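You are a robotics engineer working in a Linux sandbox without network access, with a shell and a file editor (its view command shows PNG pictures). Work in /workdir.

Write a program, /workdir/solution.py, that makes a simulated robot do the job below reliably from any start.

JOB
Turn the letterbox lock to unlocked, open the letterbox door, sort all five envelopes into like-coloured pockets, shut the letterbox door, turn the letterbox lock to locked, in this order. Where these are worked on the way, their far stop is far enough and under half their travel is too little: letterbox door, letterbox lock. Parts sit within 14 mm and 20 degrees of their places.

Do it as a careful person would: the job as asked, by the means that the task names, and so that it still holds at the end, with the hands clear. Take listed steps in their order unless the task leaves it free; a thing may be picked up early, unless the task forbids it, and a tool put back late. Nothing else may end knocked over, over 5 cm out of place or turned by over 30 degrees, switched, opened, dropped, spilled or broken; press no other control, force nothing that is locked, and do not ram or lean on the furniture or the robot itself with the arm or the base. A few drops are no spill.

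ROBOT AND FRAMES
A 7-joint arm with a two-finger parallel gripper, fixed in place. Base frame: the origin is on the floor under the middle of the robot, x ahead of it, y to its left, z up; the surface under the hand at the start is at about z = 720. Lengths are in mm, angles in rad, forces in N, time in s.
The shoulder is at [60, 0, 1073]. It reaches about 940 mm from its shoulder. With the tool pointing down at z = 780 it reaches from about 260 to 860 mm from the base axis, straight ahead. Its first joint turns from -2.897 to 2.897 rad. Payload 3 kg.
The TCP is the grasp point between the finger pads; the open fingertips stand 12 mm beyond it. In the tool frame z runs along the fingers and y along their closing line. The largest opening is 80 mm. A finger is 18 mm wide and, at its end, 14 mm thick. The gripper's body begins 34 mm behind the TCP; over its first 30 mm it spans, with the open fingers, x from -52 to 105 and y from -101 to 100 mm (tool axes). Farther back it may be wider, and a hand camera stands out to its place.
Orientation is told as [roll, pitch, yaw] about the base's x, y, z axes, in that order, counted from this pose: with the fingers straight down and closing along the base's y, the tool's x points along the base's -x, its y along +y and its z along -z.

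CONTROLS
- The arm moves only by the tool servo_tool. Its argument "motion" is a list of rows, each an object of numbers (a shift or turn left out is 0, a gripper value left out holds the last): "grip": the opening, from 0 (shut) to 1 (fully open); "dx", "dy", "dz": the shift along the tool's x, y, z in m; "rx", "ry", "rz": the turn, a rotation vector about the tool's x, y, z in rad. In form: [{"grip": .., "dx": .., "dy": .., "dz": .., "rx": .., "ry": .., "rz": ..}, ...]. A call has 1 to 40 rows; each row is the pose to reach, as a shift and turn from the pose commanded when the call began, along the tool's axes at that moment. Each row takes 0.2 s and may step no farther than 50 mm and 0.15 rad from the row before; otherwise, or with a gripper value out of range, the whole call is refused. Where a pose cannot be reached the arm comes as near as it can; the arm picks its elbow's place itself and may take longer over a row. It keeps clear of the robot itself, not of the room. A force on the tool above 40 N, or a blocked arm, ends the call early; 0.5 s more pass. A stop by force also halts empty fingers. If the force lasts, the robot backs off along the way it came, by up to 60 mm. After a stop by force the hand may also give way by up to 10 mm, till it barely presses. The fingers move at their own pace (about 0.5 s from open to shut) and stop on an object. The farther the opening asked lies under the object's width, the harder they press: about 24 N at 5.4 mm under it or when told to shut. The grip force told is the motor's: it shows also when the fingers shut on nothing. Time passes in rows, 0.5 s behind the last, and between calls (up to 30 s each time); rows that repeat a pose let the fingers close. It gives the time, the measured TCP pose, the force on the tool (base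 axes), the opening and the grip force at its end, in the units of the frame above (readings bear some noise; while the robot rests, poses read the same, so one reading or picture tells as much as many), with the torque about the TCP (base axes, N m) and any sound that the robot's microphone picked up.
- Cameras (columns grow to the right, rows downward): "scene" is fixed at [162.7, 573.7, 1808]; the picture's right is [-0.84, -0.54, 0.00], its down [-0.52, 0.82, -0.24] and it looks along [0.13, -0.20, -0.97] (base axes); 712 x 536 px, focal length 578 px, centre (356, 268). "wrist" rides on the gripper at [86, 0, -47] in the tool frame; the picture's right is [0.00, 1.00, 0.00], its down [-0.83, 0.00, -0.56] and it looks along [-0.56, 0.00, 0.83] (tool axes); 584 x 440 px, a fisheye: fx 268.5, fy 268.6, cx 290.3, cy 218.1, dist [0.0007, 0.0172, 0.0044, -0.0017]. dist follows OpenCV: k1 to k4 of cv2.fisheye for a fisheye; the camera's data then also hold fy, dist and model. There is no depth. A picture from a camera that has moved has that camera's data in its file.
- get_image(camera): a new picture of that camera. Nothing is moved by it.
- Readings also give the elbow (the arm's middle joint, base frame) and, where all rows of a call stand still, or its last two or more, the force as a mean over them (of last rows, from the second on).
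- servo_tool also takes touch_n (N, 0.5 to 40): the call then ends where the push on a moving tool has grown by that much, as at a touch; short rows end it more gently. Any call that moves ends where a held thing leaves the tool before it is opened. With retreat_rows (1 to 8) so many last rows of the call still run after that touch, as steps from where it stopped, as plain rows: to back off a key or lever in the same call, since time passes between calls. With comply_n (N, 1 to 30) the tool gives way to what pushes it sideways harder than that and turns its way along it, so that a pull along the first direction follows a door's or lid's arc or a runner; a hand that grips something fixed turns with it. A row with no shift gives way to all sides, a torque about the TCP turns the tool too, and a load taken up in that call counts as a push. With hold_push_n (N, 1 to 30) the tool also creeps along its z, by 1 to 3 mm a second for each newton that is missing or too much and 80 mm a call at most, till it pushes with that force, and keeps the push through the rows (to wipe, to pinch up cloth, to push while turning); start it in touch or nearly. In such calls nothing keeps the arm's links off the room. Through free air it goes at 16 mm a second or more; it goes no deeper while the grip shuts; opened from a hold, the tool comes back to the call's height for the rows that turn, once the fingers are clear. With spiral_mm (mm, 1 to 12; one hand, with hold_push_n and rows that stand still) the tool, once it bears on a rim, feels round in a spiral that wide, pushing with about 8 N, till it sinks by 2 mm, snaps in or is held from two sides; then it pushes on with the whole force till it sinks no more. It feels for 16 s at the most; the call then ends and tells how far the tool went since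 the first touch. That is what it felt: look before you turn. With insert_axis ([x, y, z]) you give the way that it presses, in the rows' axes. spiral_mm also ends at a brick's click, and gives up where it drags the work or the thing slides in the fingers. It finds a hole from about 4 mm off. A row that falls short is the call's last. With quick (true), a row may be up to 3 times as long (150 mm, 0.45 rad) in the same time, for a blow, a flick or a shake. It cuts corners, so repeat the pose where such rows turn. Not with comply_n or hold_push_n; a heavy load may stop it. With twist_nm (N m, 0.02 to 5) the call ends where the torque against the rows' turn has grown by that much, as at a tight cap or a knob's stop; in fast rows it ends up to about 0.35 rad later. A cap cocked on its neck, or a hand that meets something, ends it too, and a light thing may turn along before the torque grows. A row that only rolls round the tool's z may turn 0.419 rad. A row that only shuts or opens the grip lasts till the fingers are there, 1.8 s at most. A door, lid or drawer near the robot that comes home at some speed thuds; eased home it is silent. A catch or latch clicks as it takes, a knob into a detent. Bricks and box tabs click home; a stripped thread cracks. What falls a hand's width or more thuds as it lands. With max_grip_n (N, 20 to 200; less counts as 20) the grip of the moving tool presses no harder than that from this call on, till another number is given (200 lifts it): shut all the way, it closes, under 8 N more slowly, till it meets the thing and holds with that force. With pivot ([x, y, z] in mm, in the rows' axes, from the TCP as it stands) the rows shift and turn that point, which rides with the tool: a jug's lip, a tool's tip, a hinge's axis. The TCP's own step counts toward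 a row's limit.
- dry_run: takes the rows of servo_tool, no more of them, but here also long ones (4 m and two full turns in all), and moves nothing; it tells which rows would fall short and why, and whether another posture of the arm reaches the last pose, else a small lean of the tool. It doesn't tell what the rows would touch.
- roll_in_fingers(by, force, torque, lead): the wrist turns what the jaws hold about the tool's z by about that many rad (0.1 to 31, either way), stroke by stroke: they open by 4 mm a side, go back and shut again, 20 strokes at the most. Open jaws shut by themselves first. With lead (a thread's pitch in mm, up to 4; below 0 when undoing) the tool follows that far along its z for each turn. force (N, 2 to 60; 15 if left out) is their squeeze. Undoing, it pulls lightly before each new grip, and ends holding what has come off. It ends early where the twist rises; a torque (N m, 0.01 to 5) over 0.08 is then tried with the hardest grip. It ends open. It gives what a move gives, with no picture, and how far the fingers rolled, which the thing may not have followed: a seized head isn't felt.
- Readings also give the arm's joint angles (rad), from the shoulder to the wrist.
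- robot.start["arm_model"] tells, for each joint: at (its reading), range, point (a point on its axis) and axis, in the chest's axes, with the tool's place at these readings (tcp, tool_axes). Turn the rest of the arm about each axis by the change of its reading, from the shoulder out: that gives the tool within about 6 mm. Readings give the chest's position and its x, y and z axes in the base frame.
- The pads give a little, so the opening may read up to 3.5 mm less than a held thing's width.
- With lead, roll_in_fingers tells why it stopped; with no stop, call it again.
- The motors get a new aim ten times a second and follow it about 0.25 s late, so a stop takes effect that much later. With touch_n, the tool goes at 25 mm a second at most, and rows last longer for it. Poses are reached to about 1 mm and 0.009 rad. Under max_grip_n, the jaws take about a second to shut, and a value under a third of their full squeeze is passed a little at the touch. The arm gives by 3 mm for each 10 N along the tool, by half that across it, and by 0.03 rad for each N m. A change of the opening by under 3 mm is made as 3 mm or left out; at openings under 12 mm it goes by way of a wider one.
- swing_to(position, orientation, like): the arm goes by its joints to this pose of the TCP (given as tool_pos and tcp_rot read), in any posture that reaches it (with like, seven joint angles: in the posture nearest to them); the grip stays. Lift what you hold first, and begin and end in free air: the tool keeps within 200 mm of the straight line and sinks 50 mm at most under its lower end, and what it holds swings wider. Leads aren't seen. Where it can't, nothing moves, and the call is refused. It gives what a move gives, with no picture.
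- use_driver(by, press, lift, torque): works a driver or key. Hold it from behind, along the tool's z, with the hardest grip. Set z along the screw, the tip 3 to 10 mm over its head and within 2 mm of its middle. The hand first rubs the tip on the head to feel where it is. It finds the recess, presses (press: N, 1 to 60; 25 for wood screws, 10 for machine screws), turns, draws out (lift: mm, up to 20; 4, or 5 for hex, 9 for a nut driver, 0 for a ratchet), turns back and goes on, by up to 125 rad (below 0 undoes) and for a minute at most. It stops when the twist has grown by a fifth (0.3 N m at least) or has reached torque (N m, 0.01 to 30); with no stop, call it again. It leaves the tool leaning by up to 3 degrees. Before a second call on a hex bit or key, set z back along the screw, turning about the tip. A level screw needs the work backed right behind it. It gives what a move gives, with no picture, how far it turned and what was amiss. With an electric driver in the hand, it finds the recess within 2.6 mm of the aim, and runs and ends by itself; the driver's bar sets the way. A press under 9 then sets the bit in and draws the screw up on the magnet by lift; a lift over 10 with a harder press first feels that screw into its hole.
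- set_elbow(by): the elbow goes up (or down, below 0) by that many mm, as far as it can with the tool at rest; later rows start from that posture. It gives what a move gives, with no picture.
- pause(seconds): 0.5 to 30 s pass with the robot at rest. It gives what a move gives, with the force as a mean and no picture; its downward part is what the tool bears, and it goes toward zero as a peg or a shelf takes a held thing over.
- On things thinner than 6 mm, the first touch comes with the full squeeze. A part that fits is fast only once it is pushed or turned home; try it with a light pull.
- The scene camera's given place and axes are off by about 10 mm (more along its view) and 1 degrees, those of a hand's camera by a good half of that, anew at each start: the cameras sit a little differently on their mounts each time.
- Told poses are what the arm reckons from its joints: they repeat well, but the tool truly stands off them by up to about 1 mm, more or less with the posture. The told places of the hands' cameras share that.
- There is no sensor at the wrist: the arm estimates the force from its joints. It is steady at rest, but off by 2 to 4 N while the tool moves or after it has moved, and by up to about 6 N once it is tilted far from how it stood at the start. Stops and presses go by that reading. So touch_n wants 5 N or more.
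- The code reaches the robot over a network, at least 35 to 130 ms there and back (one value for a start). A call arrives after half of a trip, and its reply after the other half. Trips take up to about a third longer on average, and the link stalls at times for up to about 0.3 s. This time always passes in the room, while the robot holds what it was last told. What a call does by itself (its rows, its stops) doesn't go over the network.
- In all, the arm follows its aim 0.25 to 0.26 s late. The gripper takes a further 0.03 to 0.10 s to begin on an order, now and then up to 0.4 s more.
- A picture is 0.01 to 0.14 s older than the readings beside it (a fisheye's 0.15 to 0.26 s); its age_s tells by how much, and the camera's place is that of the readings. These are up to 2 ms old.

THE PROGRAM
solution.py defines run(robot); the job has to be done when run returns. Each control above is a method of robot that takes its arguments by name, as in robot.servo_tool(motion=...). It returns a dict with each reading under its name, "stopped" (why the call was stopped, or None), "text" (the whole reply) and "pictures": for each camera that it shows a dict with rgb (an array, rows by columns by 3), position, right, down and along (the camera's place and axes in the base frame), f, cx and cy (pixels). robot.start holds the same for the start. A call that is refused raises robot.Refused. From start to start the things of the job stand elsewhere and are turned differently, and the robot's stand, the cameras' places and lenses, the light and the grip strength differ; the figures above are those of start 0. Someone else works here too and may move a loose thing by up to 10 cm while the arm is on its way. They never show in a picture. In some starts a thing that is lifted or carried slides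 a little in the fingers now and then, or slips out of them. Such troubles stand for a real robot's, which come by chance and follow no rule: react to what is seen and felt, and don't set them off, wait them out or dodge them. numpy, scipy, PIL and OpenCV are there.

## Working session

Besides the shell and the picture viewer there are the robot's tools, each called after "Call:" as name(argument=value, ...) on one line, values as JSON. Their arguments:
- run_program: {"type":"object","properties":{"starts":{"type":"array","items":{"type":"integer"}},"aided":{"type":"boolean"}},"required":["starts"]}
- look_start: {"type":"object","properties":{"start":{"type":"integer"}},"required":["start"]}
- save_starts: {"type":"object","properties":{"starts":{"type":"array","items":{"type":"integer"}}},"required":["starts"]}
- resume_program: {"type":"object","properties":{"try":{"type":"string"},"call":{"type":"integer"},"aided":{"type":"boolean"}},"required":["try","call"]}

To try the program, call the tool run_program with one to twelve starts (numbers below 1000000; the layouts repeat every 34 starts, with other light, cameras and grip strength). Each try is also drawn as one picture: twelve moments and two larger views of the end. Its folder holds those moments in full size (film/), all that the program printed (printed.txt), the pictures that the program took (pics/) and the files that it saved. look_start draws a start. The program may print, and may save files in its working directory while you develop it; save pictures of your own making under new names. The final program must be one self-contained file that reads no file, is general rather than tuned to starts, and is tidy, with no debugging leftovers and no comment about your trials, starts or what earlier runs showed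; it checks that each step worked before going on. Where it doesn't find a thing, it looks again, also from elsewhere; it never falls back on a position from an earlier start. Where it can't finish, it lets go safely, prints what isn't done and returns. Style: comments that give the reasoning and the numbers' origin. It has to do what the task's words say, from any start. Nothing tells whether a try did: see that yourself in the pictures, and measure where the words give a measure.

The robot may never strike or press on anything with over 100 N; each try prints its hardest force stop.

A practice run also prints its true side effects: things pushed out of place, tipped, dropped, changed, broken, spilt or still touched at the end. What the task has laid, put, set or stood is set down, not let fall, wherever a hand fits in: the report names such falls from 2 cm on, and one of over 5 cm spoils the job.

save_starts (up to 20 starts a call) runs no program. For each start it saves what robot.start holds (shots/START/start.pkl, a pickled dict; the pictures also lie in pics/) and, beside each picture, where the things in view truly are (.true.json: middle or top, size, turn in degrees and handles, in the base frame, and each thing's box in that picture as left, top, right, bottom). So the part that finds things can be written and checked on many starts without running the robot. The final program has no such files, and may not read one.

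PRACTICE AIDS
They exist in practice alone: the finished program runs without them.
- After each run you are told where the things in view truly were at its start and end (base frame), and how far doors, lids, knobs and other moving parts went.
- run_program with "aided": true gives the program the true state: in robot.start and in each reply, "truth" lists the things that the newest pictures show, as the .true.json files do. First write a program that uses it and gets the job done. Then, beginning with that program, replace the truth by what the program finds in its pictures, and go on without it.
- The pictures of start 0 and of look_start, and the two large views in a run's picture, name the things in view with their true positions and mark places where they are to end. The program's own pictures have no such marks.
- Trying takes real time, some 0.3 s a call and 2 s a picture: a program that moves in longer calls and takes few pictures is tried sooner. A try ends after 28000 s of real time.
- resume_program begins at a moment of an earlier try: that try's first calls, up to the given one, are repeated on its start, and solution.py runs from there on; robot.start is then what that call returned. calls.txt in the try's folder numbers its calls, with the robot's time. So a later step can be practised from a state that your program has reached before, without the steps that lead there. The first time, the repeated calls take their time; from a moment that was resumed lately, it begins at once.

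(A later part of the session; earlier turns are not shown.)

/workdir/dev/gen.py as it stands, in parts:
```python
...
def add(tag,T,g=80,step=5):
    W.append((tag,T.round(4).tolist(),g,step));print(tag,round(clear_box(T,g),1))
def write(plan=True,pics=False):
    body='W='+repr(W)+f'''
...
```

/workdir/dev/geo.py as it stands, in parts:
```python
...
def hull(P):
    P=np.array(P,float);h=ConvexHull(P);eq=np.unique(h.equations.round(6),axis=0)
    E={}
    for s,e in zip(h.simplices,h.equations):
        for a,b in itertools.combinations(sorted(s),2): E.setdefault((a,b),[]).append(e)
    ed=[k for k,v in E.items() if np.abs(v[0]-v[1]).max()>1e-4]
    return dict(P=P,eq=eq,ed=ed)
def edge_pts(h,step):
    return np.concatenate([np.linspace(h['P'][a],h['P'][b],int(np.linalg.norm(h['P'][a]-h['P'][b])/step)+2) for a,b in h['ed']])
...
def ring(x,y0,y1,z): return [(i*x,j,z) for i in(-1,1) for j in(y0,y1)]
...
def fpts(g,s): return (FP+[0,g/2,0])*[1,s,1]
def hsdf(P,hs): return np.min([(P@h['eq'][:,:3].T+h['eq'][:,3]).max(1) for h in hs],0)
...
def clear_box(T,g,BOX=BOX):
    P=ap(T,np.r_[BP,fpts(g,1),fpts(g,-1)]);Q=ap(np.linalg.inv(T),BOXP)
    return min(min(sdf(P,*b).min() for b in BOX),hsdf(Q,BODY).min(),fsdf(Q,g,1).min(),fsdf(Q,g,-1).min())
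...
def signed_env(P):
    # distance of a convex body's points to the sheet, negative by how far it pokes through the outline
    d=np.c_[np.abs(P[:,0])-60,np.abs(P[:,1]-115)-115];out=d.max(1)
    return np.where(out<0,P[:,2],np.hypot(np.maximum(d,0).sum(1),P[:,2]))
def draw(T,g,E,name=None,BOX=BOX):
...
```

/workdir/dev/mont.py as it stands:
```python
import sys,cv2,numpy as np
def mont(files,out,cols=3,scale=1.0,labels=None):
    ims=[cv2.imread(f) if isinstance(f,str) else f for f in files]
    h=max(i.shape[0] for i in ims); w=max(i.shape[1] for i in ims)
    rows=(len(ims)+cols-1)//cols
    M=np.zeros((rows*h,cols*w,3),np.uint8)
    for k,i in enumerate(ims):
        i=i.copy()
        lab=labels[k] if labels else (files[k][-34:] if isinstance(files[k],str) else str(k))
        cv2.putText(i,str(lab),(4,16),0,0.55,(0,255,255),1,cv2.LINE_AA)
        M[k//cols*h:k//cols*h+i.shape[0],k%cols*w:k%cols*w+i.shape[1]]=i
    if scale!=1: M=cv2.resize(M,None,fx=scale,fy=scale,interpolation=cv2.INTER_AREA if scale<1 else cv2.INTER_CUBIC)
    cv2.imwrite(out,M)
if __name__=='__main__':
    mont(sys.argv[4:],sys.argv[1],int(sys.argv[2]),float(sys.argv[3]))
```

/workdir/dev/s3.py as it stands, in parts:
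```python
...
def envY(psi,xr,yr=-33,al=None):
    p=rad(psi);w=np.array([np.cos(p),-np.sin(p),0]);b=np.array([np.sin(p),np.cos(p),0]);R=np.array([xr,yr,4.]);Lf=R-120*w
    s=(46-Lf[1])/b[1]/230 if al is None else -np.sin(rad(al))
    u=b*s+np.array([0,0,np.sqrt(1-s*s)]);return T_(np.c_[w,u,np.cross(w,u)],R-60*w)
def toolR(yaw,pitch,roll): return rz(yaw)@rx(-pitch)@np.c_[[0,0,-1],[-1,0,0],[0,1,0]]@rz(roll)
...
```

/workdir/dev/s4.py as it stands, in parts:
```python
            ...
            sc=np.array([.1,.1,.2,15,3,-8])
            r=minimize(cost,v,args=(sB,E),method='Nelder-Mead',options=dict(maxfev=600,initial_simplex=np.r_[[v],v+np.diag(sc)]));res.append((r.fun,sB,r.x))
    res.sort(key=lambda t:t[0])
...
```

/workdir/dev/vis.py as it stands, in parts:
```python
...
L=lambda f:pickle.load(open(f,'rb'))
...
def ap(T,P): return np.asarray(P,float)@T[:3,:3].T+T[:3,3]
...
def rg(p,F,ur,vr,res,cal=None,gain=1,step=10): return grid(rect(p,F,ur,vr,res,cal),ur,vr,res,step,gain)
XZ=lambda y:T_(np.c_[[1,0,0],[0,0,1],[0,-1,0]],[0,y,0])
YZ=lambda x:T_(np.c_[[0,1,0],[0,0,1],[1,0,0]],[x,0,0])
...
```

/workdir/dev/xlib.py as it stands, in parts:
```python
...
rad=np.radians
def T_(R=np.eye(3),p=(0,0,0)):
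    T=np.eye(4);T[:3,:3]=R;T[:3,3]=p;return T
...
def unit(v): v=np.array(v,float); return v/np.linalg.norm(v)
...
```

View /workdir/dev/m1.png

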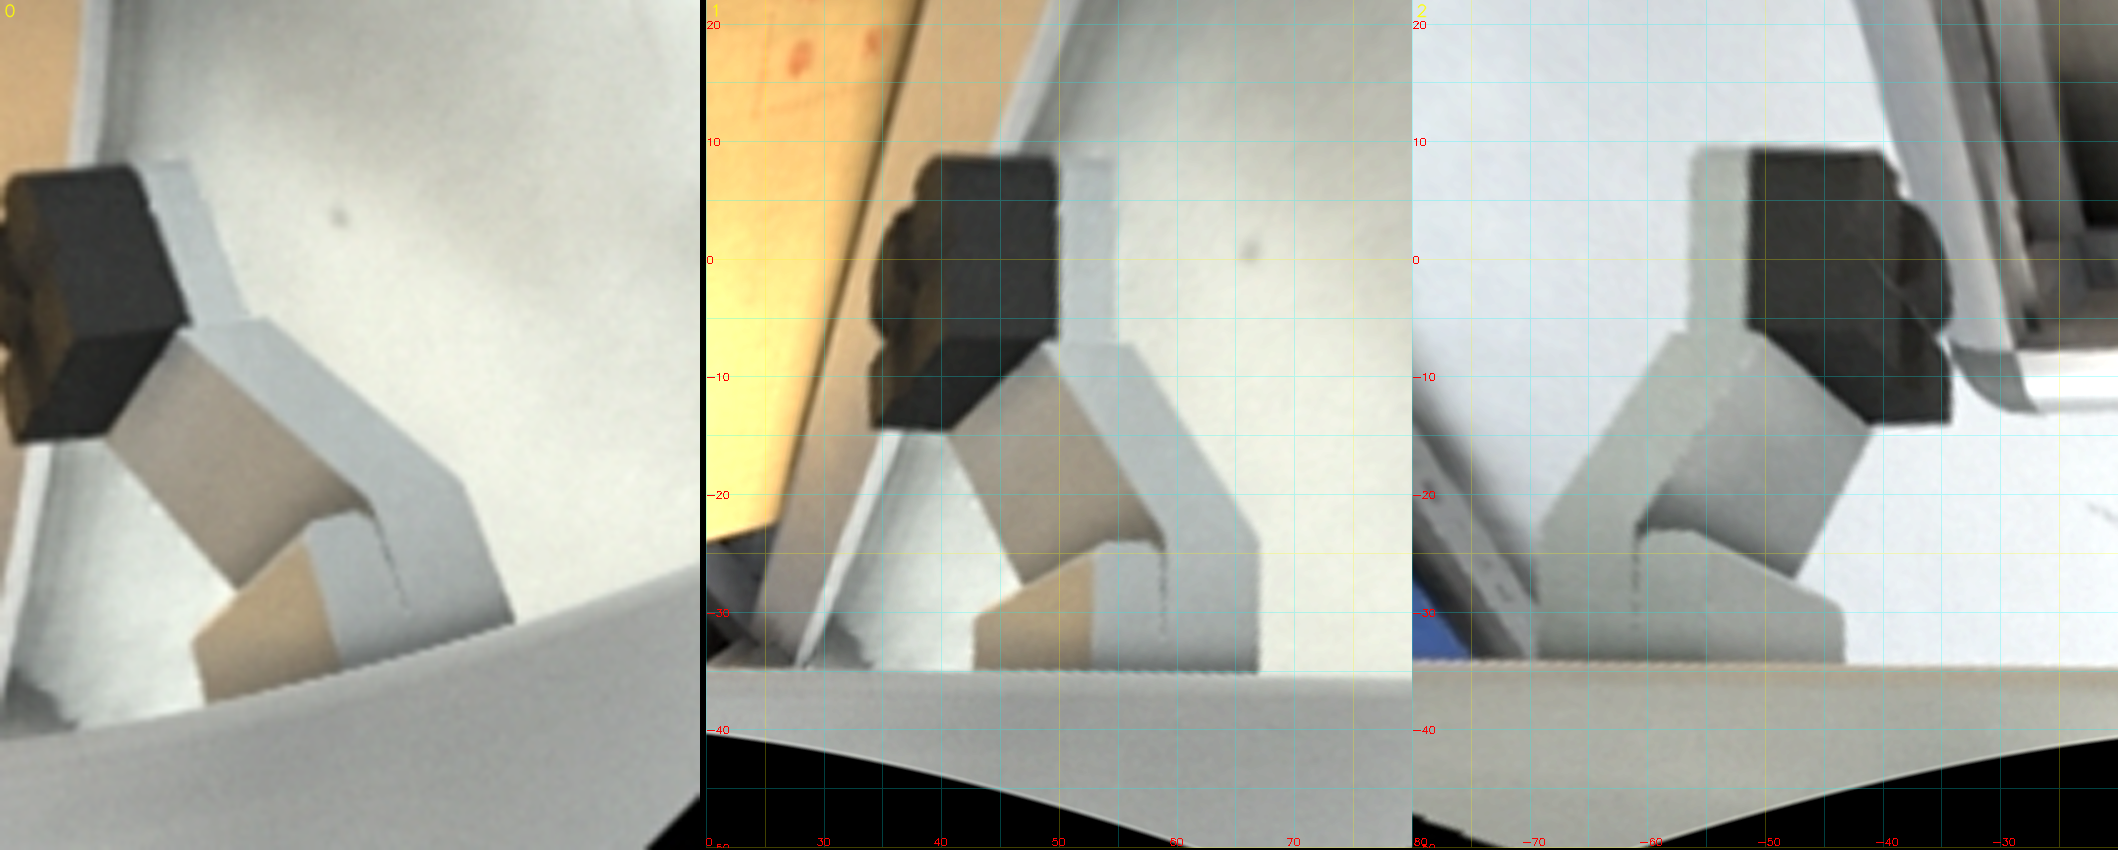

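```bash
cd /workdir
cat >> dev/gen.py <<'E'
FPARTS=[hull(ring(9,0,15,11)+ring(9,0,15,-7.5)),hull(ring(9,8.5,17,-7)+ring(9,18.5,27,-24)),hull(ring(11,11,26.5,-24)+ring(11,11,26.5,-36))]
FP=np.concatenate([edge_pts(h,4) for h in FPARTS])
def fsdf(P,g,s): return hsdf(P*[1,s,1]-[0,g/2,0],FPARTS)
def cross(T,g,sB,E):
    # finger B in the envelope's frame: (least x where it crosses the sheet, least x of the pad, gap of the pad behind the sheet where it overhangs)
    M=np.linalg.inv(E)@T;xs=[]
    for h in FPARTS:
        P=ap(M,(h['P']+[0,g/2,0])*[1,sB,1])
        for a,b in h['ed']:
            if P[a,2]*P[b,2]<0: xs.append(P[a,0]+(P[b,0]-P[a,0])*P[a,2]/(P[a,2]-P[b,2]))
    P=ap(M,(FPARTS[0]['P']+[0,g/2,0])*[1,sB,1]);k=4+P[4:,0].argmin() 
    return min(xs) if xs else 999,P[:,0].min(),P[k]
def barb(yaw,pitch,roll,s,E,g=80,sB=-1,behind=2.5,ov=0):
    # the pad's leading rear corner lies 'behind' the sheet and 'ov' inside its edge
    R=toolR(rad(yaw),rad(pitch),rad(roll));T=T_(R);k=cross(T,g,sB,E)[2]
    T[:3,3]+=E[:3,:3]@(np.array([60-ov,s,-behind])-k);return T
def report(T,g,sB,E):
    Ei=np.linalg.inv(E)@T;Q=ap(np.linalg.inv(Ei),EP)
    ce=min(signed_env(ap(Ei,BP)).min(),hsdf(Q,BODY).min());cA=min(signed_env(ap(Ei,fpts(g,-sB))).min(),fsdf(Q,g,-sB).min())
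    c=cross(T,g,sB,E);return np.array([clear_box(T,g),ce,cA,c[0]-60,60-c[1]])
E
cat > dev/g1.py <<'E'
exec(open('/workdir/dev/gen.py').read())
print(FPARTS[0]['P'])
for xr in (36.5,52,60,68):
  E=envY(0,xr);best=[]
  for yaw in range(-40,1,8):
   for pitch in(32,38,44,50):
    for roll in(-75,-65,-55,-45):
      for s in(90,120,150):
        T=barb(yaw,pitch,roll,s,E,ov=-2);e=report(T,80,-1,E)
        best.append((min(e[0],e[1],e[2],e[3]-2),yaw,pitch,roll,s,e.round(1)))
  for b in sorted(best,key=lambda t:-t[0])[:4]: print(xr,b[1:])
E
cd dev && time python3 g1.py
```

```text
[[-9.   0.  11. ]
 [-9.  15.  11. ]
 [ 9.   0.  11. ]
 [ 9.  15.  11. ]
 [-9.   0.  -7.5]
 [-9.  15.  -7.5]
 [ 9.   0.  -7.5]
 [ 9.  15.  -7.5]]
36.5 (-16, 50, -75, 120, array([10.2,  6.2, 12.9,  6.8, -2. ]))
36.5 (-16, 50, -65, 150, array([ 5.9,  9.2,  7.3,  6.5, -2. ]))
36.5 (-8, 50, -75, 120, array([ 8. ,  5.4, 16.8,  6.5, -2. ]))
36.5 (-16, 44, -75, 120, array([ 8.2,  8.4,  5.1,  6.2, -2. ]))
52 (-16, 50, -75, 150, array([ 2.3,  6.2, 12.9,  6.8, -2. ]))
52 (-24, 50, -75, 150, array([ 2.2,  6.9,  8.2,  6.2, -2. ]))
52 (-24, 44, -75, 120, array([ 0.8,  8.7,  0.7,  6.4, -2. ]))
52 (-24, 44, -75, 150, array([ 3.3,  8.8,  0.7,  6.4, -2. ]))
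60 (-32, 50, -75, 150, array([-1.8,  5.9,  2.9,  5.1, -2. ]))
60 (-24, 50, -75, 150, array([-2. ,  6.9,  8.2,  6.2, -2. ]))
60 (-24, 44, -75, 150, array([-2.2,  8.8,  0.7,  6.4, -2. ]))
60 (-32, 50, -75, 120, array([-2.7,  5.9,  2.9,  5.1, -2. ]))
68 (-32, 50, -75, 150, array([-2.3,  5.9,  2.9,  5.1, -2. ]))
68 (-32, 44, -75, 150, array([-4.1,  6.2, -4.2,  5.2, -2. ]))
68 (-40, 50, -75, 150, array([-5.3, -1.6, -2.9,  4.3, -2. ]))
68 (-24, 50, -75, 150, array([-5.4,  6.9,  8.2,  6.2, -2. ]))
real	0m3.751s
user	0m3.795s
sys	0m0.081s
```

```bash
cd /workdir && cat > dev/g1.py <<'E'
exec(open('/workdir/dev/gen.py').read())
E=envY(0,36.5);P=lambda ov,b=2.5,E=E,pitch=49:barb(-14,pitch,-73,120,E,ov=ov,behind=b)
add('pre',P(-3,-50));add('deep',P(-3))
for ov in(0,2,4,6): add(f'in{ov}',P(ov));print(report(P(ov),80,-1,E).round(1))
for al in(-18,-15,-10,-5,-2):
    E=envY(0,36,al=al);T=P(6,0.5,E,49-(al+20)*.5);add(f'pull{al}',T,step=3);print(report(T,80,-1,E).round(1))
write(False)
E
cd dev && python3 g1.py
```

```text
pre 3.1
deep 6.9
in0 9.0
[ 9.   6.  11.7  5.   0. ]
in2 10.6
[10.6  4.8 11.7  3.   2. ]
in4 12.3
[12.3  3.6 11.7  1.   4. ]
in6 14.0
[14.   2.4 11.7 -1.   6. ]
pull-18 11.8
[11.8  3.1 15.1 -4.8  6. ]
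pull-15 12.5
[12.5  2.  17.  -4.8  6. ]
pull-10 11.8
[11.8  0.1 20.2 -4.9  6. ]
pull-5 12.8
[12.8 -2.2 23.4 -4.9  6. ]
pull-2 13.0
[13.  -5.1 25.3 -4.9  6. ]
```

```bash
cd /workdir && cat > dev/g1.py <<'E'
exec(open('/workdir/dev/gen.py').read())
E=envY(0,36.5);P=lambda ov,b=4,E=E,pitch=45:barb(-10,pitch,-76,110,E,ov=ov,behind=b)
add('pre',P(-3,-45));add('deep',P(-3))
for ov in(0,2,4,6): add(f'in{ov}',P(ov));print(report(P(ov),80,-1,E).round(1))
for al in(-18,-15,-10,-5,-2):
    E=envY(0,35.5,al=al);T=P(5,2.5,E,45-(al+20)*.8);add(f'pull{al}',T,step=3);print(report(T,80,-1,E).round(1))
write(False)
E
cd dev && python3 g1.py
```

```text
pre 5.8
deep 6.1
in0 8.7
[8.7 4.8 8.2 4.1 0. ]
in2 8.9
[8.9 3.4 8.2 2.1 2. ]
in4 8.2
[8.2 2.  8.2 0.1 4. ]
in6 9.6
[ 9.6  0.6  8.2 -1.9  6. ]
pull-18 8.4
[ 8.4  1.9 10.3 -1.2  5. ]
pull-15 7.1
[ 7.1  1.2 11.1 -1.3  5. ]
pull-10 7.5
[ 7.5  0.1 12.5 -1.5  5. ]
pull-5 8.0
[ 8.  -1.2 13.9 -1.6  5. ]
pull-2 7.9
[ 7.9 -2.  14.7 -1.7  5. ]
```

Call:
resume_program(try="runs/010_start32", call=68, aided=true)

```text
start 32: the program ran to its end; ended at 91 s after 13 calls; force stops 0; side effects: none; picture: runs/012_start32/film.png
truly, at the start (base frame, mm): letterbox door middle [677.0, 274.0, 858.0], turned to 0.0 degrees (shut 0.0, open 112.0); sorting rack middle [697.0, -77.0, 776.0], turned 162.0 degrees; brown envelope middle [721.0, 246.0, 832.0], turned 156.0 degrees; red envelope middle [437.0, -80.0, 781.0], turned -66.0 degrees; purple envelope middle [379.0, -106.0, 781.0], turned -66.0 degrees; orange envelope middle [466.0, -67.0, 781.0], turned -66.0 degrees; teal envelope middle [408.0, -93.0, 781.0], turned -66.0 degrees; black key middle [645.0, 224.0, 863.0], turned -24.0 degrees; letterbox middle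 [717.0, 256.0, 866.0], turned -114.0 degrees
truly, at the end (base frame, mm): letterbox lock middle [612.0, 462.0, 855.0], turned to 81.7 degrees (shut 0.0, open 90.0); letterbox door middle [656.0, 420.0, 858.0], turned to 112.0 degrees (shut 0.0, open 112.0); sorting rack middle [697.0, -77.0, 776.0], turned 162.0 degrees; brown envelope middle [731.0, 280.0, 832.0], turned 152.0 degrees; red envelope middle [437.0, -80.0, 781.0], turned -66.0 degrees; purple envelope middle [379.0, -106.0, 781.0], turned -66.0 degrees; orange envelope middle [466.0, -67.0, 781.0], turned -66.0 degrees; teal envelope middle [408.0, -93.0, 781.0], turned -66.0 degrees; letterbox middle [711.0, 258.0, 866.0], turned -118.0 degrees; letter stand middle [419.0, -88.0, 738.0], turned -66.0 degrees
truly, parts that move: letterbox door turns from 0 (shut) to 112 (open) degrees: 0 at the start, 0 to 112 on the way, 112 at the end; letterbox lock turns from 0 (shut) to 90 (open) degrees: 81.7 at the start, 81.7 to 81.7 on the way, 81.7 at the end
pre env [-23.5   7.9 112. ] 152.0 70 [724.0, 940.0] box [711.0, 258.0, 866.0] -118.0 op 80.0 t 78.7
deep env [-23.5   7.9 112. ] 152.0 70 [724.0, 940.0] box [711.0, 258.0, 866.0] -118.0 op 80.0 t 81.3
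in0 env [-23.5   7.9 112. ] 152.0 70 [724.0, 940.0] box [711.0, 258.0, 866.0] -118.0 op 80.0 t 82.2
in2 env [-23.5   7.9 112. ] 152.0 70 [724.0, 940.0] box [711.0, 258.0, 866.0] -118.0 op 80.0 t 83.0
in4 env [-24.3   7.4 112. ] 152.0 70 [724.0, 940.0] box [711.0, 258.0, 866.0] -118.0 op 80.0 t 83.8
in6 env [-27.    8.3 112. ] 152.0 70 [724.0, 940.0] box [711.0, 258.0, 866.0] -118.0 op 80.0 t 84.6
pull-18 env [-27.   6. 113.] 152.0 70 [725.0, 941.0] box [711.0, 258.0, 866.0] -118.0 op 80.0 t 85.7
pull-15 env [-27.8   1.1 115. ] 152.0 72 [725.0, 944.0] box [711.0, 258.0, 866.0] -118.0 op 80.0 t 86.7
pull-10 env [-28.4 -10.6 117. ] 152.0 78 [725.0, 950.0] box [711.0, 258.0, 866.0] -118.0 op 80.0 t 87.9
pull-5 env [-28.8   7.3 112. ] 152.0 70 [724.0, 940.0] box [711.0, 258.0, 866.0] -118.0 op 80.0 t 89.1
pull-2 env [-28.8   7.3 112. ] 152.0 70 [724.0, 940.0] box [711.0, 258.0, 866.0] -118.0 op 80.0 t 90.1
end env [-28.8   7.3 112. ] 152.0 70 [724.0, 940.0] box [711.0, 258.0, 866.0] -118.0 op 80.0 t 90.1
```

```bash
cd /workdir
ls runs/008_start32/*scene.png; cat dev/t4.py | head -40; python3 dev/mont.py dev/m2.png 4 0.7 runs/008_start32/x_*scene.png
```

```text
runs/008_start32/x_15_scene.png
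runs/008_start32/x_16_scene.png
runs/008_start32/x_17_scene.png
runs/008_start32/x_18_scene.png
runs/008_start32/x_19_scene.png
runs/008_start32/x_20_scene.png
runs/008_start32/x_21_scene.png
runs/008_start32/x_22_scene.png
runs/008_start32/x_23_scene.png
runs/008_start32/x_24_scene.png
runs/008_start32/x_25_scene.png
exec(open('/workdir/dev/vis.py').read())
v=np.load('/workdir/dev/cal32.npy')
d='/workdir/runs/007_start32/'
B=T_(rz(rad(-118)),[711,258,720])
p2,p3,p4=[L(d+f'x_{i:02d}_wrist.pkl') for i in(2,3,4)]
En=T_(np.c_[[1,0,0],[0,.342,.94],[0,-.94,.342]],[0,-33,4])
a=[rg(p2,B@XZ(-36),(-120,120),(-10,300),0.45,v,1.5),rg(p2,B@XZ(47),(-120,120),(-10,300),0.45,v,2),rg(p2,B@En,(-120,120),(-10,300),0.45,v,1.),rg(p4,B@YZ(-93),(-70,70),(-10,300),0.45,v,2.)]
cv2.imwrite('/workdir/dev/m1.png',np.hstack(a))
d='/workdir/runs/008_start32/';R=T_(rz(rad(162)),[697,-77,720])
P={i:L(d+f'x_{i:02d}_wrist.pkl') for i in range(6,15)}
a=[rg(P[9],R@YZ(122),(-100,100),(-10,130),0.25,v,1.6),rg(P[7],R@XY(96),(-135,135),(-70,70),0.25,v,1.6)]
b=[rg(P[10],R@XZ(-66),(-140,140),(-10,130),0.25,v,1.6),rg(P[13],T_(rz(rad(-66)),[419,-88,720])@YZ(110),(-95,95),(-10,130),0.25,v,1.6)]
cv2.imwrite('/workdir/dev/m2.png',np.vstack([np.hstack(a),np.hstack(b)]))
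```

View /workdir/dev/m2.png

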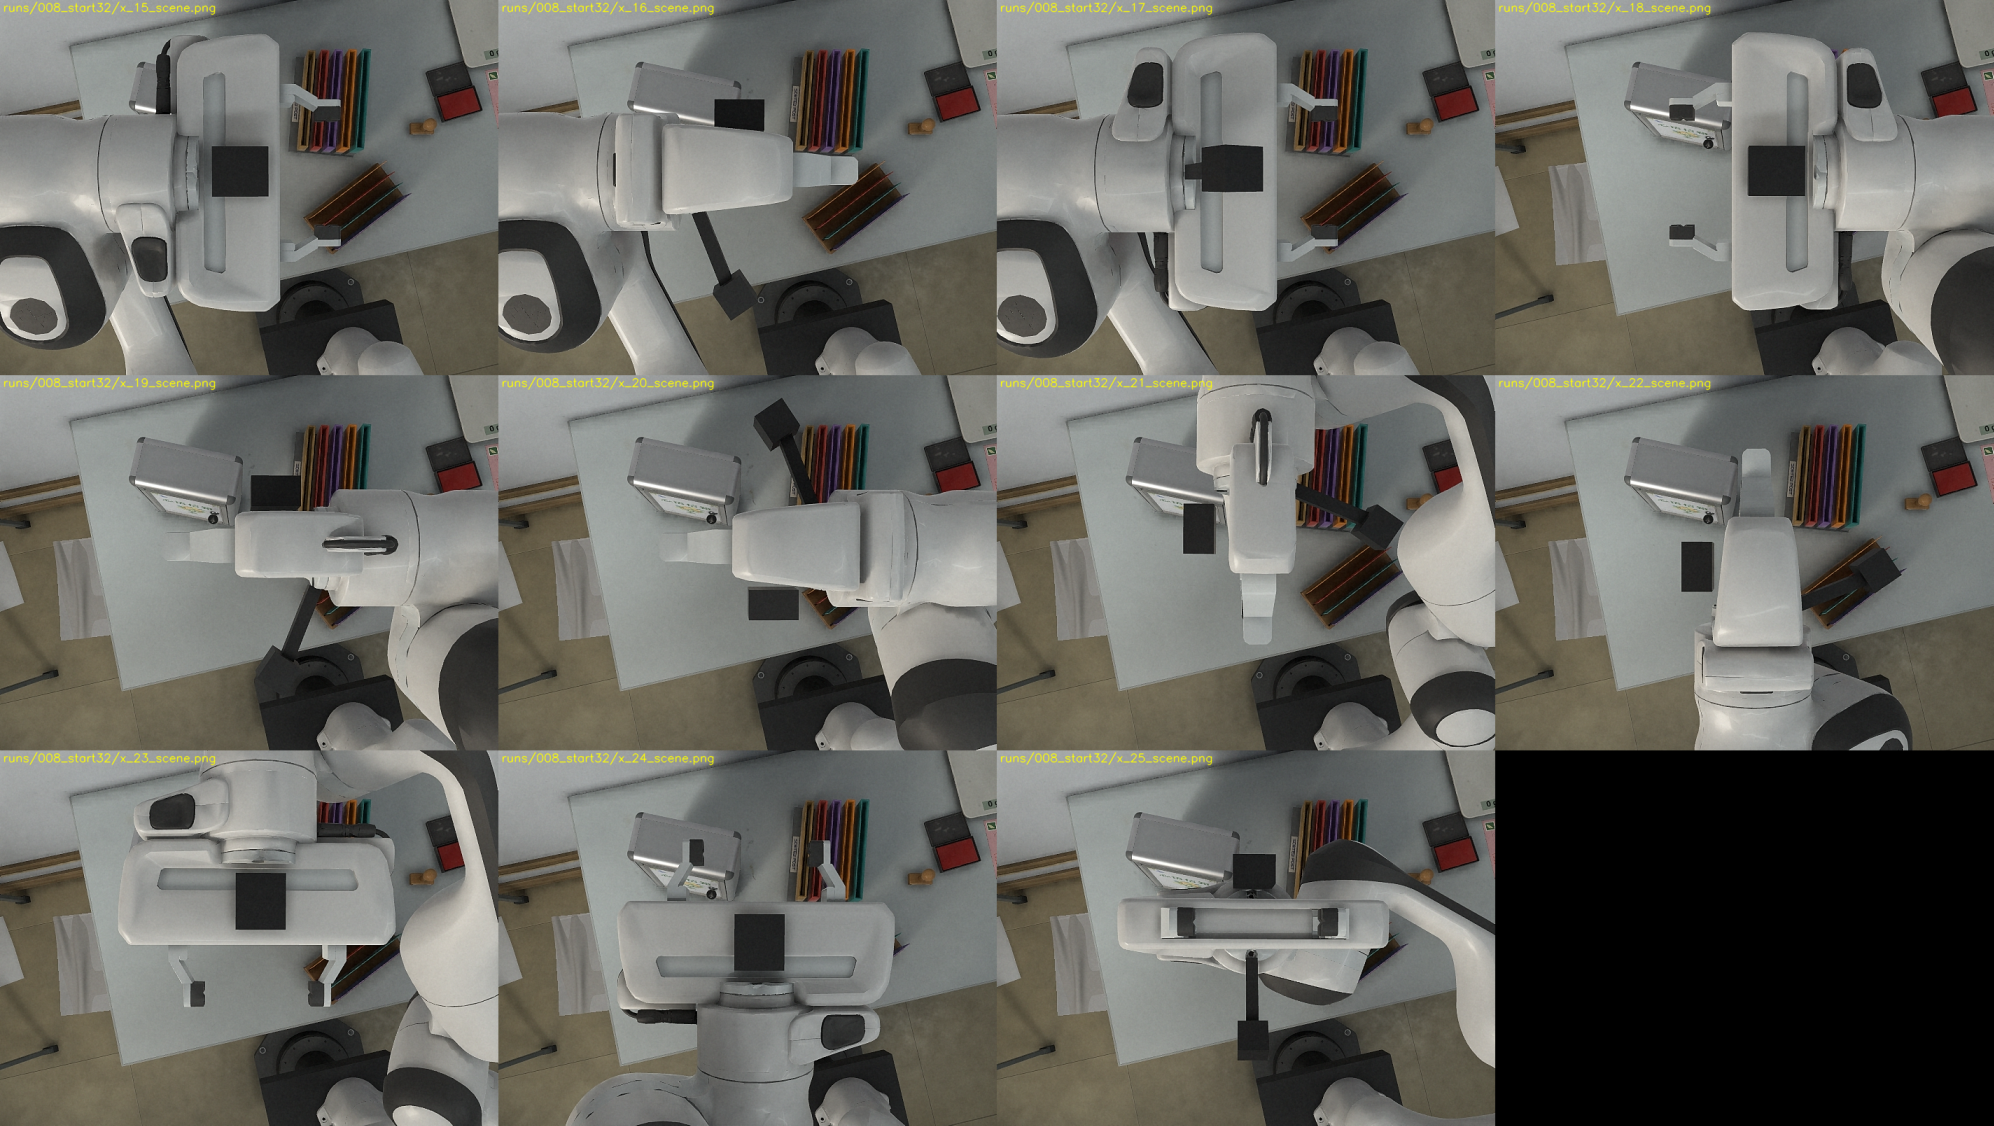

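```bash
cd /workdir && cat > dev/t5.py <<'E'
exec(open('/workdir/dev/vis.py').read())
d='/workdir/runs/008_start32/';P={i:L(d+f'x_{i}_scene.pkl') for i in range(15,26)}
for i,p in P.items(): print(i,ap(np.linalg.inv(p['T']),p['position']).round(), p['opening'])
o=[]
for i in (16,19,20,21):
    p=P[i];c=ap(np.linalg.inv(p['T']),p['position']);y=90*np.sign(c[1])
    o.append(rg(p,p['T']@XZ(y),(-70,70),(-150,20),0.3,None,1.2))
o2=[]
for i in (15,18):
    p=P[i];c=ap(np.linalg.inv(p['T']),p['position']);y=12*np.sign(c[0])
    o2.append(rg(p,p['T']@YZ(y),(-140,140),(-150,20),0.3,None,1.2))
a=np.hstack(o);b=np.hstack(o2);w=min(a.shape[1],b.shape[1])
cv2.imwrite('/workdir/dev/m1.png',np.vstack([a[:,:w],b[:,:w]]))
E
cd dev && python3 t5.py
```

```text
15 [-330.   -1.  -50.] 80.0
16 [   1. -330.  -51.] 80.0
17 [330.   0. -50.] 80.0
18 [-330.   -0.  -49.] 80.0
19 [  0. 330. -50.] 80.0
20 [   3. -330.  -51.] 80.0
21 [ -1. 330. -51.] 80.0
22 [   0. -330.  -49.] 80.0
23 [-330.    0.  -51.] 80.0
24 [-331.    1.  -50.] 80.0
25 [  0.  -0. 280.] 80.0
```

View /workdir/dev/m1.png

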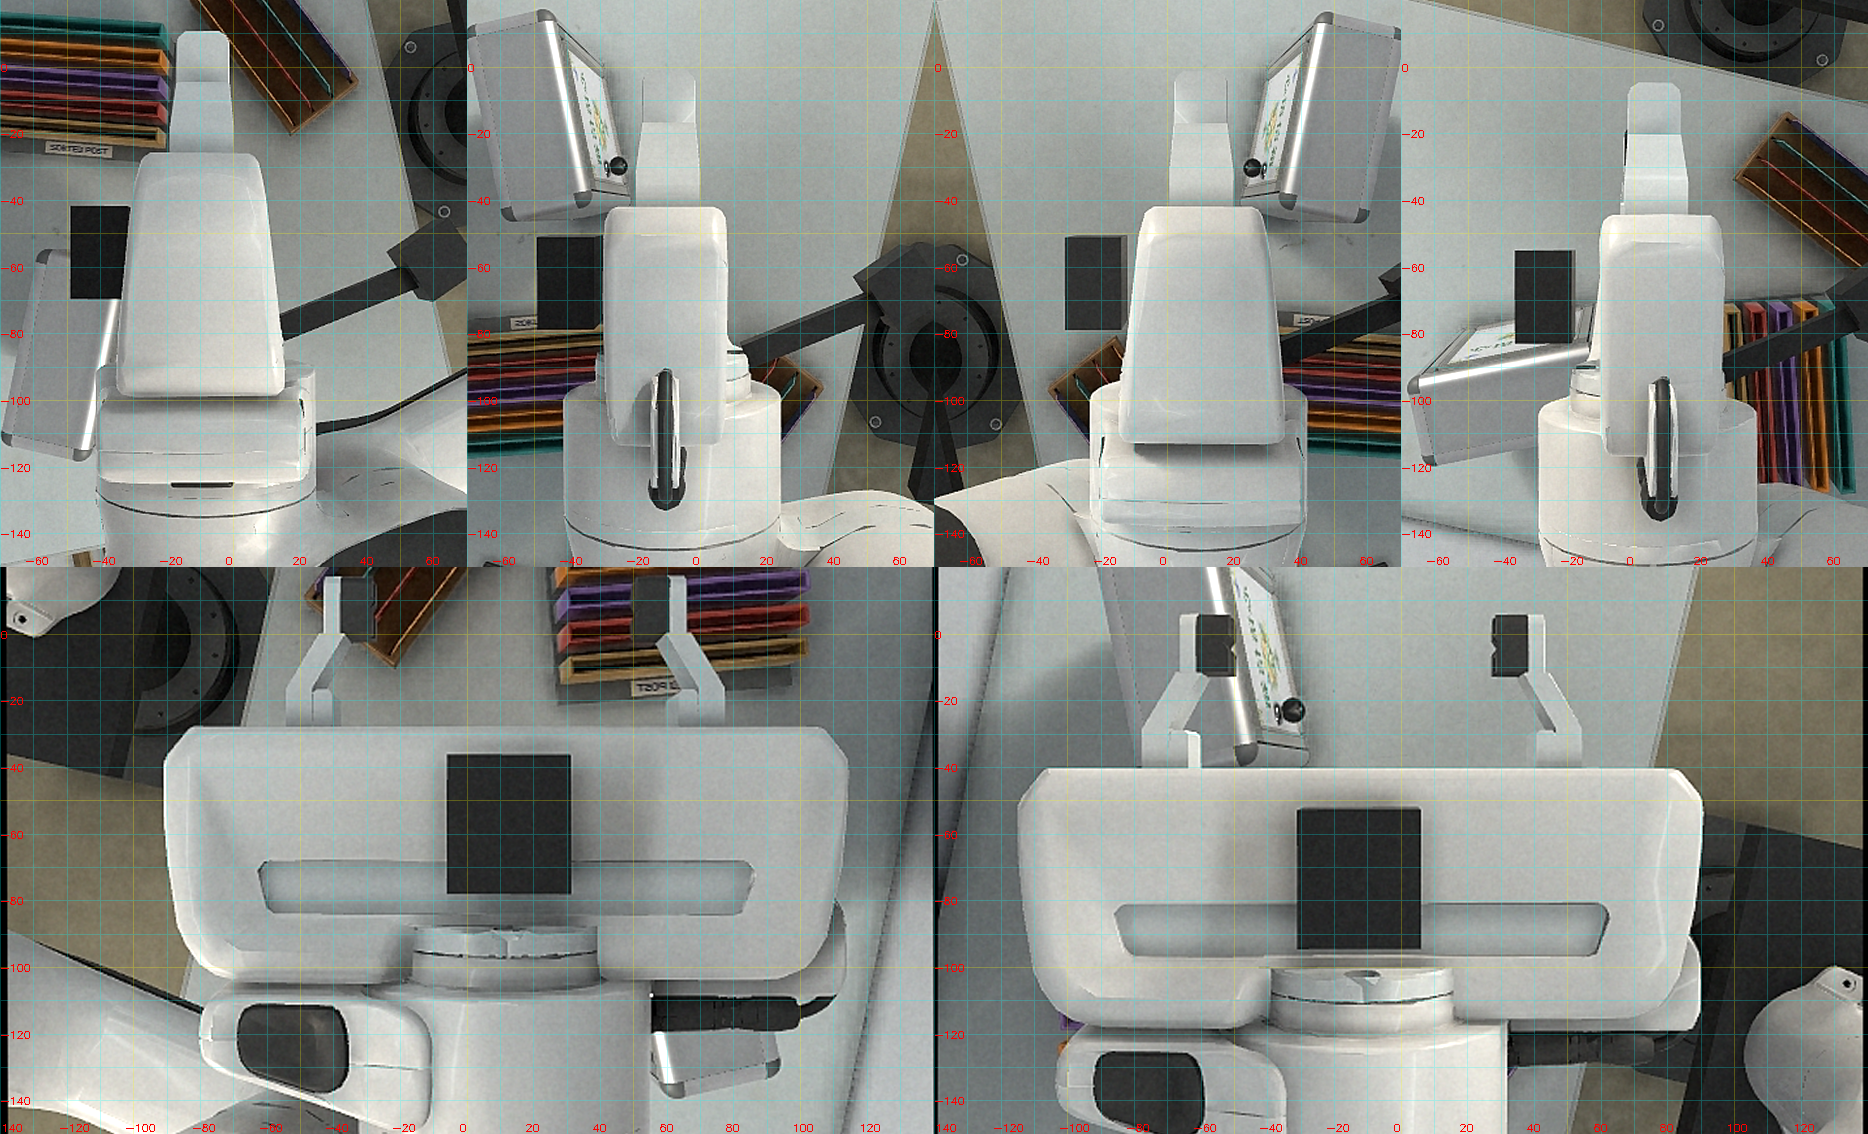

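```bash
cd /workdir && cat > dev/geo2.py <<'E'
exec(open('/workdir/dev/gen.py').read())
sym=lambda *P:[(i*x,y,z) for x,y,z in P for i in(-1,1)]
BODY=[hull(sym((17,-96,-34),(17,95,-34),(18.5,-103,-43),(19,101,-43),(19,97,-90),(19,85,-109),(25,-99,-95),(25,-88,-109),(31.5,0,-97),(31.5,0,-111),(22,22,-111),(6,101,-90),(6,100,-118))),
 hull(cub((-52,-16,-78),(-25,16,-43))),
 hull([(x,y,z) for x,z in((74,-58),(96,-42),(116,-68),(95,-84)) for y in(-14,14)]),
 hull([(x,y,z) for x,z in((30,-90),(30,-102),(85,-67),(85,-79)) for y in(-5,5)]),
 hull([(r*np.cos(a),r*np.sin(a),z) for a in np.arange(10)*np.pi/5 for r,z in((45,-111),(50,-260))]),
 hull(sym((28,-92,-111),(28,-92,-130),(40,-25,-111),(40,-25,-150)))]
BP=np.concatenate([edge_pts(h,8) for h in BODY])
E
cat > dev/s5.py <<'E'
exec(open('/workdir/dev/geo2.py').read())
def ev2(v,sB,E):
    g=np.clip(v[4],0,80);o=[]
    for ov in(-2.5,5):
        T=barb(*v[:4],E,g,sB,3.5,ov);o.append(report(T,g,sB,E))
    return np.r_[min(o[0][0],o[1][0]),o[1][1],o[1][2],o[1][3]+5]
def cost(v,sB,E):
    cb,ce,cA,cap=ev2(v,sB,E)
    return -min(cb,ce+1,cA+1,cap-2)-0.03*(cb+min(ce,10)+min(cA,10)+cap)+max(0,25-v[1])+max(0,v[4]-80)
rng=np.random.default_rng(0);sB=int(sys.argv[1]);ims=[]
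for xr in(44,48,54):
    E=envY(0,xr);res=[]
    c=[np.array([rng.uniform(-35,5),rng.uniform(35,60),sB*90+rng.uniform(5,35),rng.uniform(70,160),80]) for _ in range(200)]
    c.sort(key=lambda v:cost(v,sB,E))
    for v in c[:5]:
        r=minimize(cost,v,args=(sB,E),method='Nelder-Mead',options=dict(maxfev=300,initial_simplex=np.r_[[v],v+np.diag([4,4,4,15,-5])]));res.append((r.fun,r.x))
    res.sort(key=lambda t:t[0])
    for f,v in res[:4]: print(xr,sB,round(f,1),v.round(),ev2(v,sB,E).round(1),flush=True)
    v=res[0][1];ims.append(draw(barb(*v[:4],E,min(80,v[4]),sB,3.5,5),min(80,v[4]),E))
cv2.imwrite(sys.argv[2],np.hstack(ims))
E
cd dev && export OMP_NUM_THREADS=1 && (python3 s5.py 1 m1.png > o1.txt & python3 s5.py -1 m2.png > o2.txt; wait; cat o1.txt o2.txt)
```

```text
44 1 -5.9 [ -8.  51. 115. 120.  80.] [ 5.1  4.1 12.8  7.1]
44 1 -5.8 [ -9.  51. 115. 105.  80.] [ 5.1  4.1 12.4  7.1]
44 1 -5.8 [-10.  51. 115. 147.  80.] [ 5.   4.3 11.3  7. ]
44 1 -5.8 [-10.  51. 115. 129.  79.] [ 5.1  4.  11.9  7. ]
48 1 -4.8 [-13.  51. 110. 123.  80.] [ 4.1  3.1 11.4  6.1]
48 1 -4.8 [-13.  50. 110. 102.  80.] [ 4.1  3.3 10.9  6.1]
48 1 -4.8 [-12.  50. 110. 129.  80.] [ 4.1  3.1 11.8  6.1]
48 1 -4.7 [-14.  50. 110. 149.  80.] [ 4.2  3.1 10.7  6. ]
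54 1 -3.2 [-18.  49. 104. 109.  80.] [ 2.7  1.7 10.   4.7]
54 1 -3.2 [-16.  48. 104. 118.  80.] [ 2.7  1.6 10.2  4.6]
54 1 -3.2 [-16.  48. 104. 111.  80.] [ 2.6  1.8 10.   4.6]
54 1 -3.1 [-11.  47. 105. 106.  80.] [ 2.5  1.5 10.5  4.5]
44 -1 -5.4 [-16.  51. -67. 148.  80.] [4.7 3.7 9.  6.7]
44 -1 -5.3 [-16.  51. -68. 125.  80.] [4.6 3.9 9.4 6.6]
44 -1 -5.3 [-17.  52. -68. 113.  80.] [4.6 3.7 9.9 6.6]
44 -1 -5.3 [-16.  50. -67. 126.  80.] [4.6 4.8 7.3 6.6]
48 -1 -4.7 [-20.  52. -71. 115.  80.] [4.1 3.1 9.3 6.1]
48 -1 -4.7 [-20.  52. -71. 139.  80.] [4.1 3.1 9.2 6.1]
48 -1 -4.7 [-19.  51. -71. 133.  80.] [4.1 3.1 9.5 6.1]
48 -1 -4.7 [-20.  51. -71. 148.  80.] [4.1 3.3 8.7 6.1]
54 -1 -3.4 [-30.  50. -78. 112.  80.] [2.9 2.5 5.1 4.9]
54 -1 -3.4 [-29.  48. -76. 112.  80.] [2.9 3.7 2.4 4.9]
54 -1 -3.4 [-29.  48. -76. 153.  80.] [2.9 3.6 2.  4.9]
54 -1 -3.3 [-31.  50. -79. 102.  79.] [2.9 1.9 5.7 4.9]
```

```bash
cd /workdir && cat dev/layouts.py dev/t2.py
```

```text
import json,os,numpy as np
def load(s):
    T={}
    for c in('wrist','scene'):
        for t in json.load(open(f'/workdir/shots/{s}/pics/000_{c}.true.json'))['things']: T[t['name']]=t
    return T
def poses(s):
    T=load(s);o={}
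    if 'letterbox' in T: o['box']=(*T['letterbox']['centre'][:2],np.radians(T['letterbox']['yaw']))
    else:
        d=T['letterbox door'];pv=np.array(d['pivot'][:2]);h=np.array(d['handles'][0][:2])
        a=np.arctan2(*(h-pv)[::-1])-np.arctan2(-62.6+44.7,145)
        R=np.array([[np.cos(a),-np.sin(a)],[np.sin(a),np.cos(a)]])
        o['box']=(*(pv-R@[-86,-44.7]),a)
    o['rack']=(*T['sorting rack']['centre'][:2],np.radians(T['sorting rack']['yaw']))
    E=np.array([T[c+' envelope']['centre'][:2] for c in('purple','teal','red','orange')]);a=np.radians(T['red envelope']['yaw'])
    o['env']=E
    o['stand']=(*(E.mean(0)-4*np.array([-np.sin(a),np.cos(a)])),a)
    return o
if __name__=='__main__':
    import cv2
    from mont import mont
    ims=[]
    for s in range(34):
        o=poses(s);im=np.full((400,330,3),255,np.uint8)
        P=lambda p:(int(30+p[0]/3),int(290-p[1]/3))
        def rect(c,sx,sy,col,off=(0,0)):
            R=np.array([[np.cos(c[2]),-np.sin(c[2])],[np.sin(c[2]),np.cos(c[2])]])
            cv2.polylines(im,[np.array([P(c[:2]+R@(np.array([i*sx/2,j*sy/2])+off)) for i,j in((1,1),(1,-1),(-1,-1),(-1,1))])],1,col,1,cv2.LINE_AA)
        rect(o['box'],215,100,(0,0,0));rect(o['rack'],256,172,(200,0,0));rect(o['stand'],236,116,(0,0,200));rect(o['box'],200,250,(0,200,0),(59,-62-34-125))
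        cv2.circle(im,P((60,0)),30,(0,0,0),1);cv2.putText(im,str(s),(5,390),0,1,(0,0,0),2)
        ims.append(im);print(s,{k:np.round([v[0],v[1],np.degrees(v[2])]).astype(int).tolist() for k,v in o.items() if k!='env'})
    mont(ims,'/workdir/dev/m1.png',9,0.66)
exec(open('/workdir/dev/xlib.py').read());exec(open('/workdir/dev/kin.py').read())
from layouts import poses
np.set_printoptions(precision=2,suppress=True,linewidth=200)
K=np.array([59,-68,143.]);H=np.array([-86,-44.7,0])
turn=lambda a:about(K,ry(rad(a)));door=lambda a:about(H,rz(-rad(a)))
P=lambda c:T_(rz(c[2]),[c[0],c[1],720])
for s in range(34):
    o=poses(s);B=P(o['box'])
    ob=[block(T_(),(-2000,-2000,0),(2000,2000,720)),block(P(o['rack']),(-128,-86,0),(128,86,112)),block(P(o['stand']),(-118,-58,0),(118,62,116))]
    line=f'{s:2d} '
    for b in(10,25,40):
        z=np.array([np.sin(rad(b)),np.cos(rad(b)),0]);G=T_(frame(z,[1,0,0]),K)
        Ts=[B@G@T_(p=(0,0,-d)) for d in(40,20)]+[B@turn(a)@G for a in range(0,91,10)]+[B@door(a)@turn(90)@G for a in range(8,41,8)]
        r=postures(Ts,ob)
        line+=f'| {b}: '+(f'{r[0][1]:4.0f} {r[0][2]:.2f} {r[0][3]:.2f} {r[0][4][2]} ' if r else 'none')
    print(line)
```

```bash
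cd /workdir && cat >> dev/geo2.py <<'E'
def envF(al,xr):
    # foot at the lip; past 10 deg the lip's edge levers it back
    a=rad(al);y=max(-33,-34.5+11*np.tan(a));u=np.array([0,-np.sin(a),np.cos(a)])
    return T_(np.c_[[1,0,0],u,np.cross([1,0,0],u)],[xr-60,y,4])
BPD=np.concatenate([edge_pts(h,3) for h in BODY[:4]]);FPD=np.concatenate([edge_pts(h,1.5) for h in FPARTS])
EPD=np.concatenate([np.linspace((x,0,0),(x,230,0),154) for x in(-60,60)]+[np.linspace((-60,230,0),(60,230,0),81)])
def touch(T,g,sB,E):
    M=np.linalg.inv(E)@T;Q=ap(np.linalg.inv(M),EPD);o={}
    for n,P,d in(('body',BPD,hsdf(Q,BODY)),('A',(FPD+[0,g/2,0])*[1,-sB,1],fsdf(Q,g,-sB)),('B',(FPD+[0,g/2,0])*[1,sB,1],fsdf(Q,g,sB))):
        P=ap(M,P);e=np.hypot(np.hypot(np.maximum(np.abs(P[:,0])-60,0),np.maximum(np.abs(P[:,1]-115)-115,0)),P[:,2])
        o[n]=(e.min(),P[e.argmin(),:2]) if e.min()<d.min() else (d.min(),EPD[d.argmin(),:2])
    return o
def rest(T,g,sB,xr,al):
    # let it lean forward from al till it meets the hand
    for _ in range(200):
        o=touch(T,g,sB,envF(al,xr));n=min(o,key=lambda k:o[k][0])
        o2=touch(T,g,sB,envF(al+.3,xr));f=[k for k in o if o2[k][0]<0.7 and o2[k][0]<o[k][0]]
        if f: return al,f[0],o[f[0]][1].round(),{k:round(v[0],1) for k,v in o.items()}
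        al+=0.3 if o[n][0]<3 else min(3,o[n][0]/5)
        if al>70: break
    return al,'FALLS',None,None
def tool(c,z): c=unit(c);z=unit(np.array(z,float)-c*(c@z));return c,z
def at(sB,c,z,tip,which,g):
    # hand with closing axis c (toward B), fingers z, and the pad centre of finger which (+1 B, -1 A, 0 TCP) at tip
    c,z=tool(c,z);y=c*sB;R=np.c_[np.cross(y,z),y,z];return T_(R,np.array(tip)-which*c*g/2)
def ypr(T,sB):
    z=T[:3,2];yaw=np.arctan2(-z[0],z[1]);p=np.arcsin(-z[2]);M=toolR(yaw,p,0).T@T[:3,:3];return np.degrees([yaw,p,np.arctan2(M[1,0],M[0,0])]).round()
E
cat > dev/g2.py <<'E'
exec(open('/workdir/dev/geo2.py').read())
def design(sB,xr=48):
    y,p,r=(-13,50,110) if sB>0 else (-20,51,-71)
    K=[]
    for al,dp,s in((-20,0,140),(-10,10,140),(0,20,140),(5,24,142)):
        E=envF(al,xr);T=barb(y,p,r,s,envF(-20,xr),80,sB,3.5 if al==-20 else 2.5,5);T=E@np.linalg.inv(envF(-20,xr))@T
        K.append((T,80,al))
    rel=np.linalg.inv(E)@T
    K.append((envF(10,xr)@T_(p=(0,15,0))@rel,80,10))
    K.append((envF(13,xr)@T_(p=(0,35,0))@rel,80,13))
    return K
for sB in(1,-1):
    for T,g,al in design(sB):
        print(sB,al,ypr(T,sB),T[:3,3].round(),'box',round(clear_box(T,g),1),rest(T,g,sB,48,al-1) if al>=0 else '')
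E
cd dev && python3 g2.py
```

```text
1 -20 [-13.  50. 110.] [ 32.  -6. 102.] box 7.3 
1 -10 [-11.  40. 113.] [ 32. -25. 106.] box 0.5 
1 0 [-10.  30. 115.] [ 32. -43. 106.] box -0.1 (0.8, 'B', array([ 60., 159.]), {'body': np.float64(1.8), 'A': np.float64(11.2), 'B': np.float64(1.1)})
1 5 [ -9.  25. 116.] [ 32. -52. 106.] box 7.5 (5.799999999999999, 'B', array([ 60., 161.]), {'body': np.float64(1.8), 'A': np.float64(11.2), 'B': np.float64(0.9)})
1 10 [ -9.  21. 117.] [ 32. -63. 119.] box 13.2 (10.800000000000004, 'B', array([ 60., 176.]), {'body': np.float64(1.8), 'A': np.float64(11.1), 'B': np.float64(0.9)})
1 13 [ -9.  18. 117.] [ 32. -73. 137.] box 17.0 (13.800000000000004, 'B', array([ 60., 201.]), {'body': np.float64(1.5), 'A': np.float64(10.9), 'B': np.float64(0.8)})
-1 -20 [-20.  51. -71.] [ 30.  -6. 103.] box 7.6 
-1 -10 [-17.  42. -66.] [ 30. -24. 106.] box 3.0 
-1 0 [-15.  32. -63.] [ 30. -42. 106.] box 0.2 (0.8, 'B', array([ 60., 164.]), {'body': np.float64(2.0), 'A': np.float64(8.6), 'B': np.float64(1.1)})
-1 5 [-14.  27. -62.] [ 30. -51. 107.] box 11.1 (5.799999999999999, 'B', array([ 60., 161.]), {'body': np.float64(1.9), 'A': np.float64(8.6), 'B': np.float64(1.1)})
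-1 10 [-13.  22. -60.] [ 30. -62. 120.] box 16.0 (10.800000000000004, 'B', array([ 60., 176.]), {'body': np.float64(1.9), 'A': np.float64(8.5), 'B': np.float64(1.0)})
-1 13 [-13.  19. -60.] [ 30. -72. 138.] box 15.0 (13.800000000000004, 'B', array([ 60., 201.]), {'body': np.float64(1.6), 'A': np.float64(8.2), 'B': np.float64(1.0)})
```

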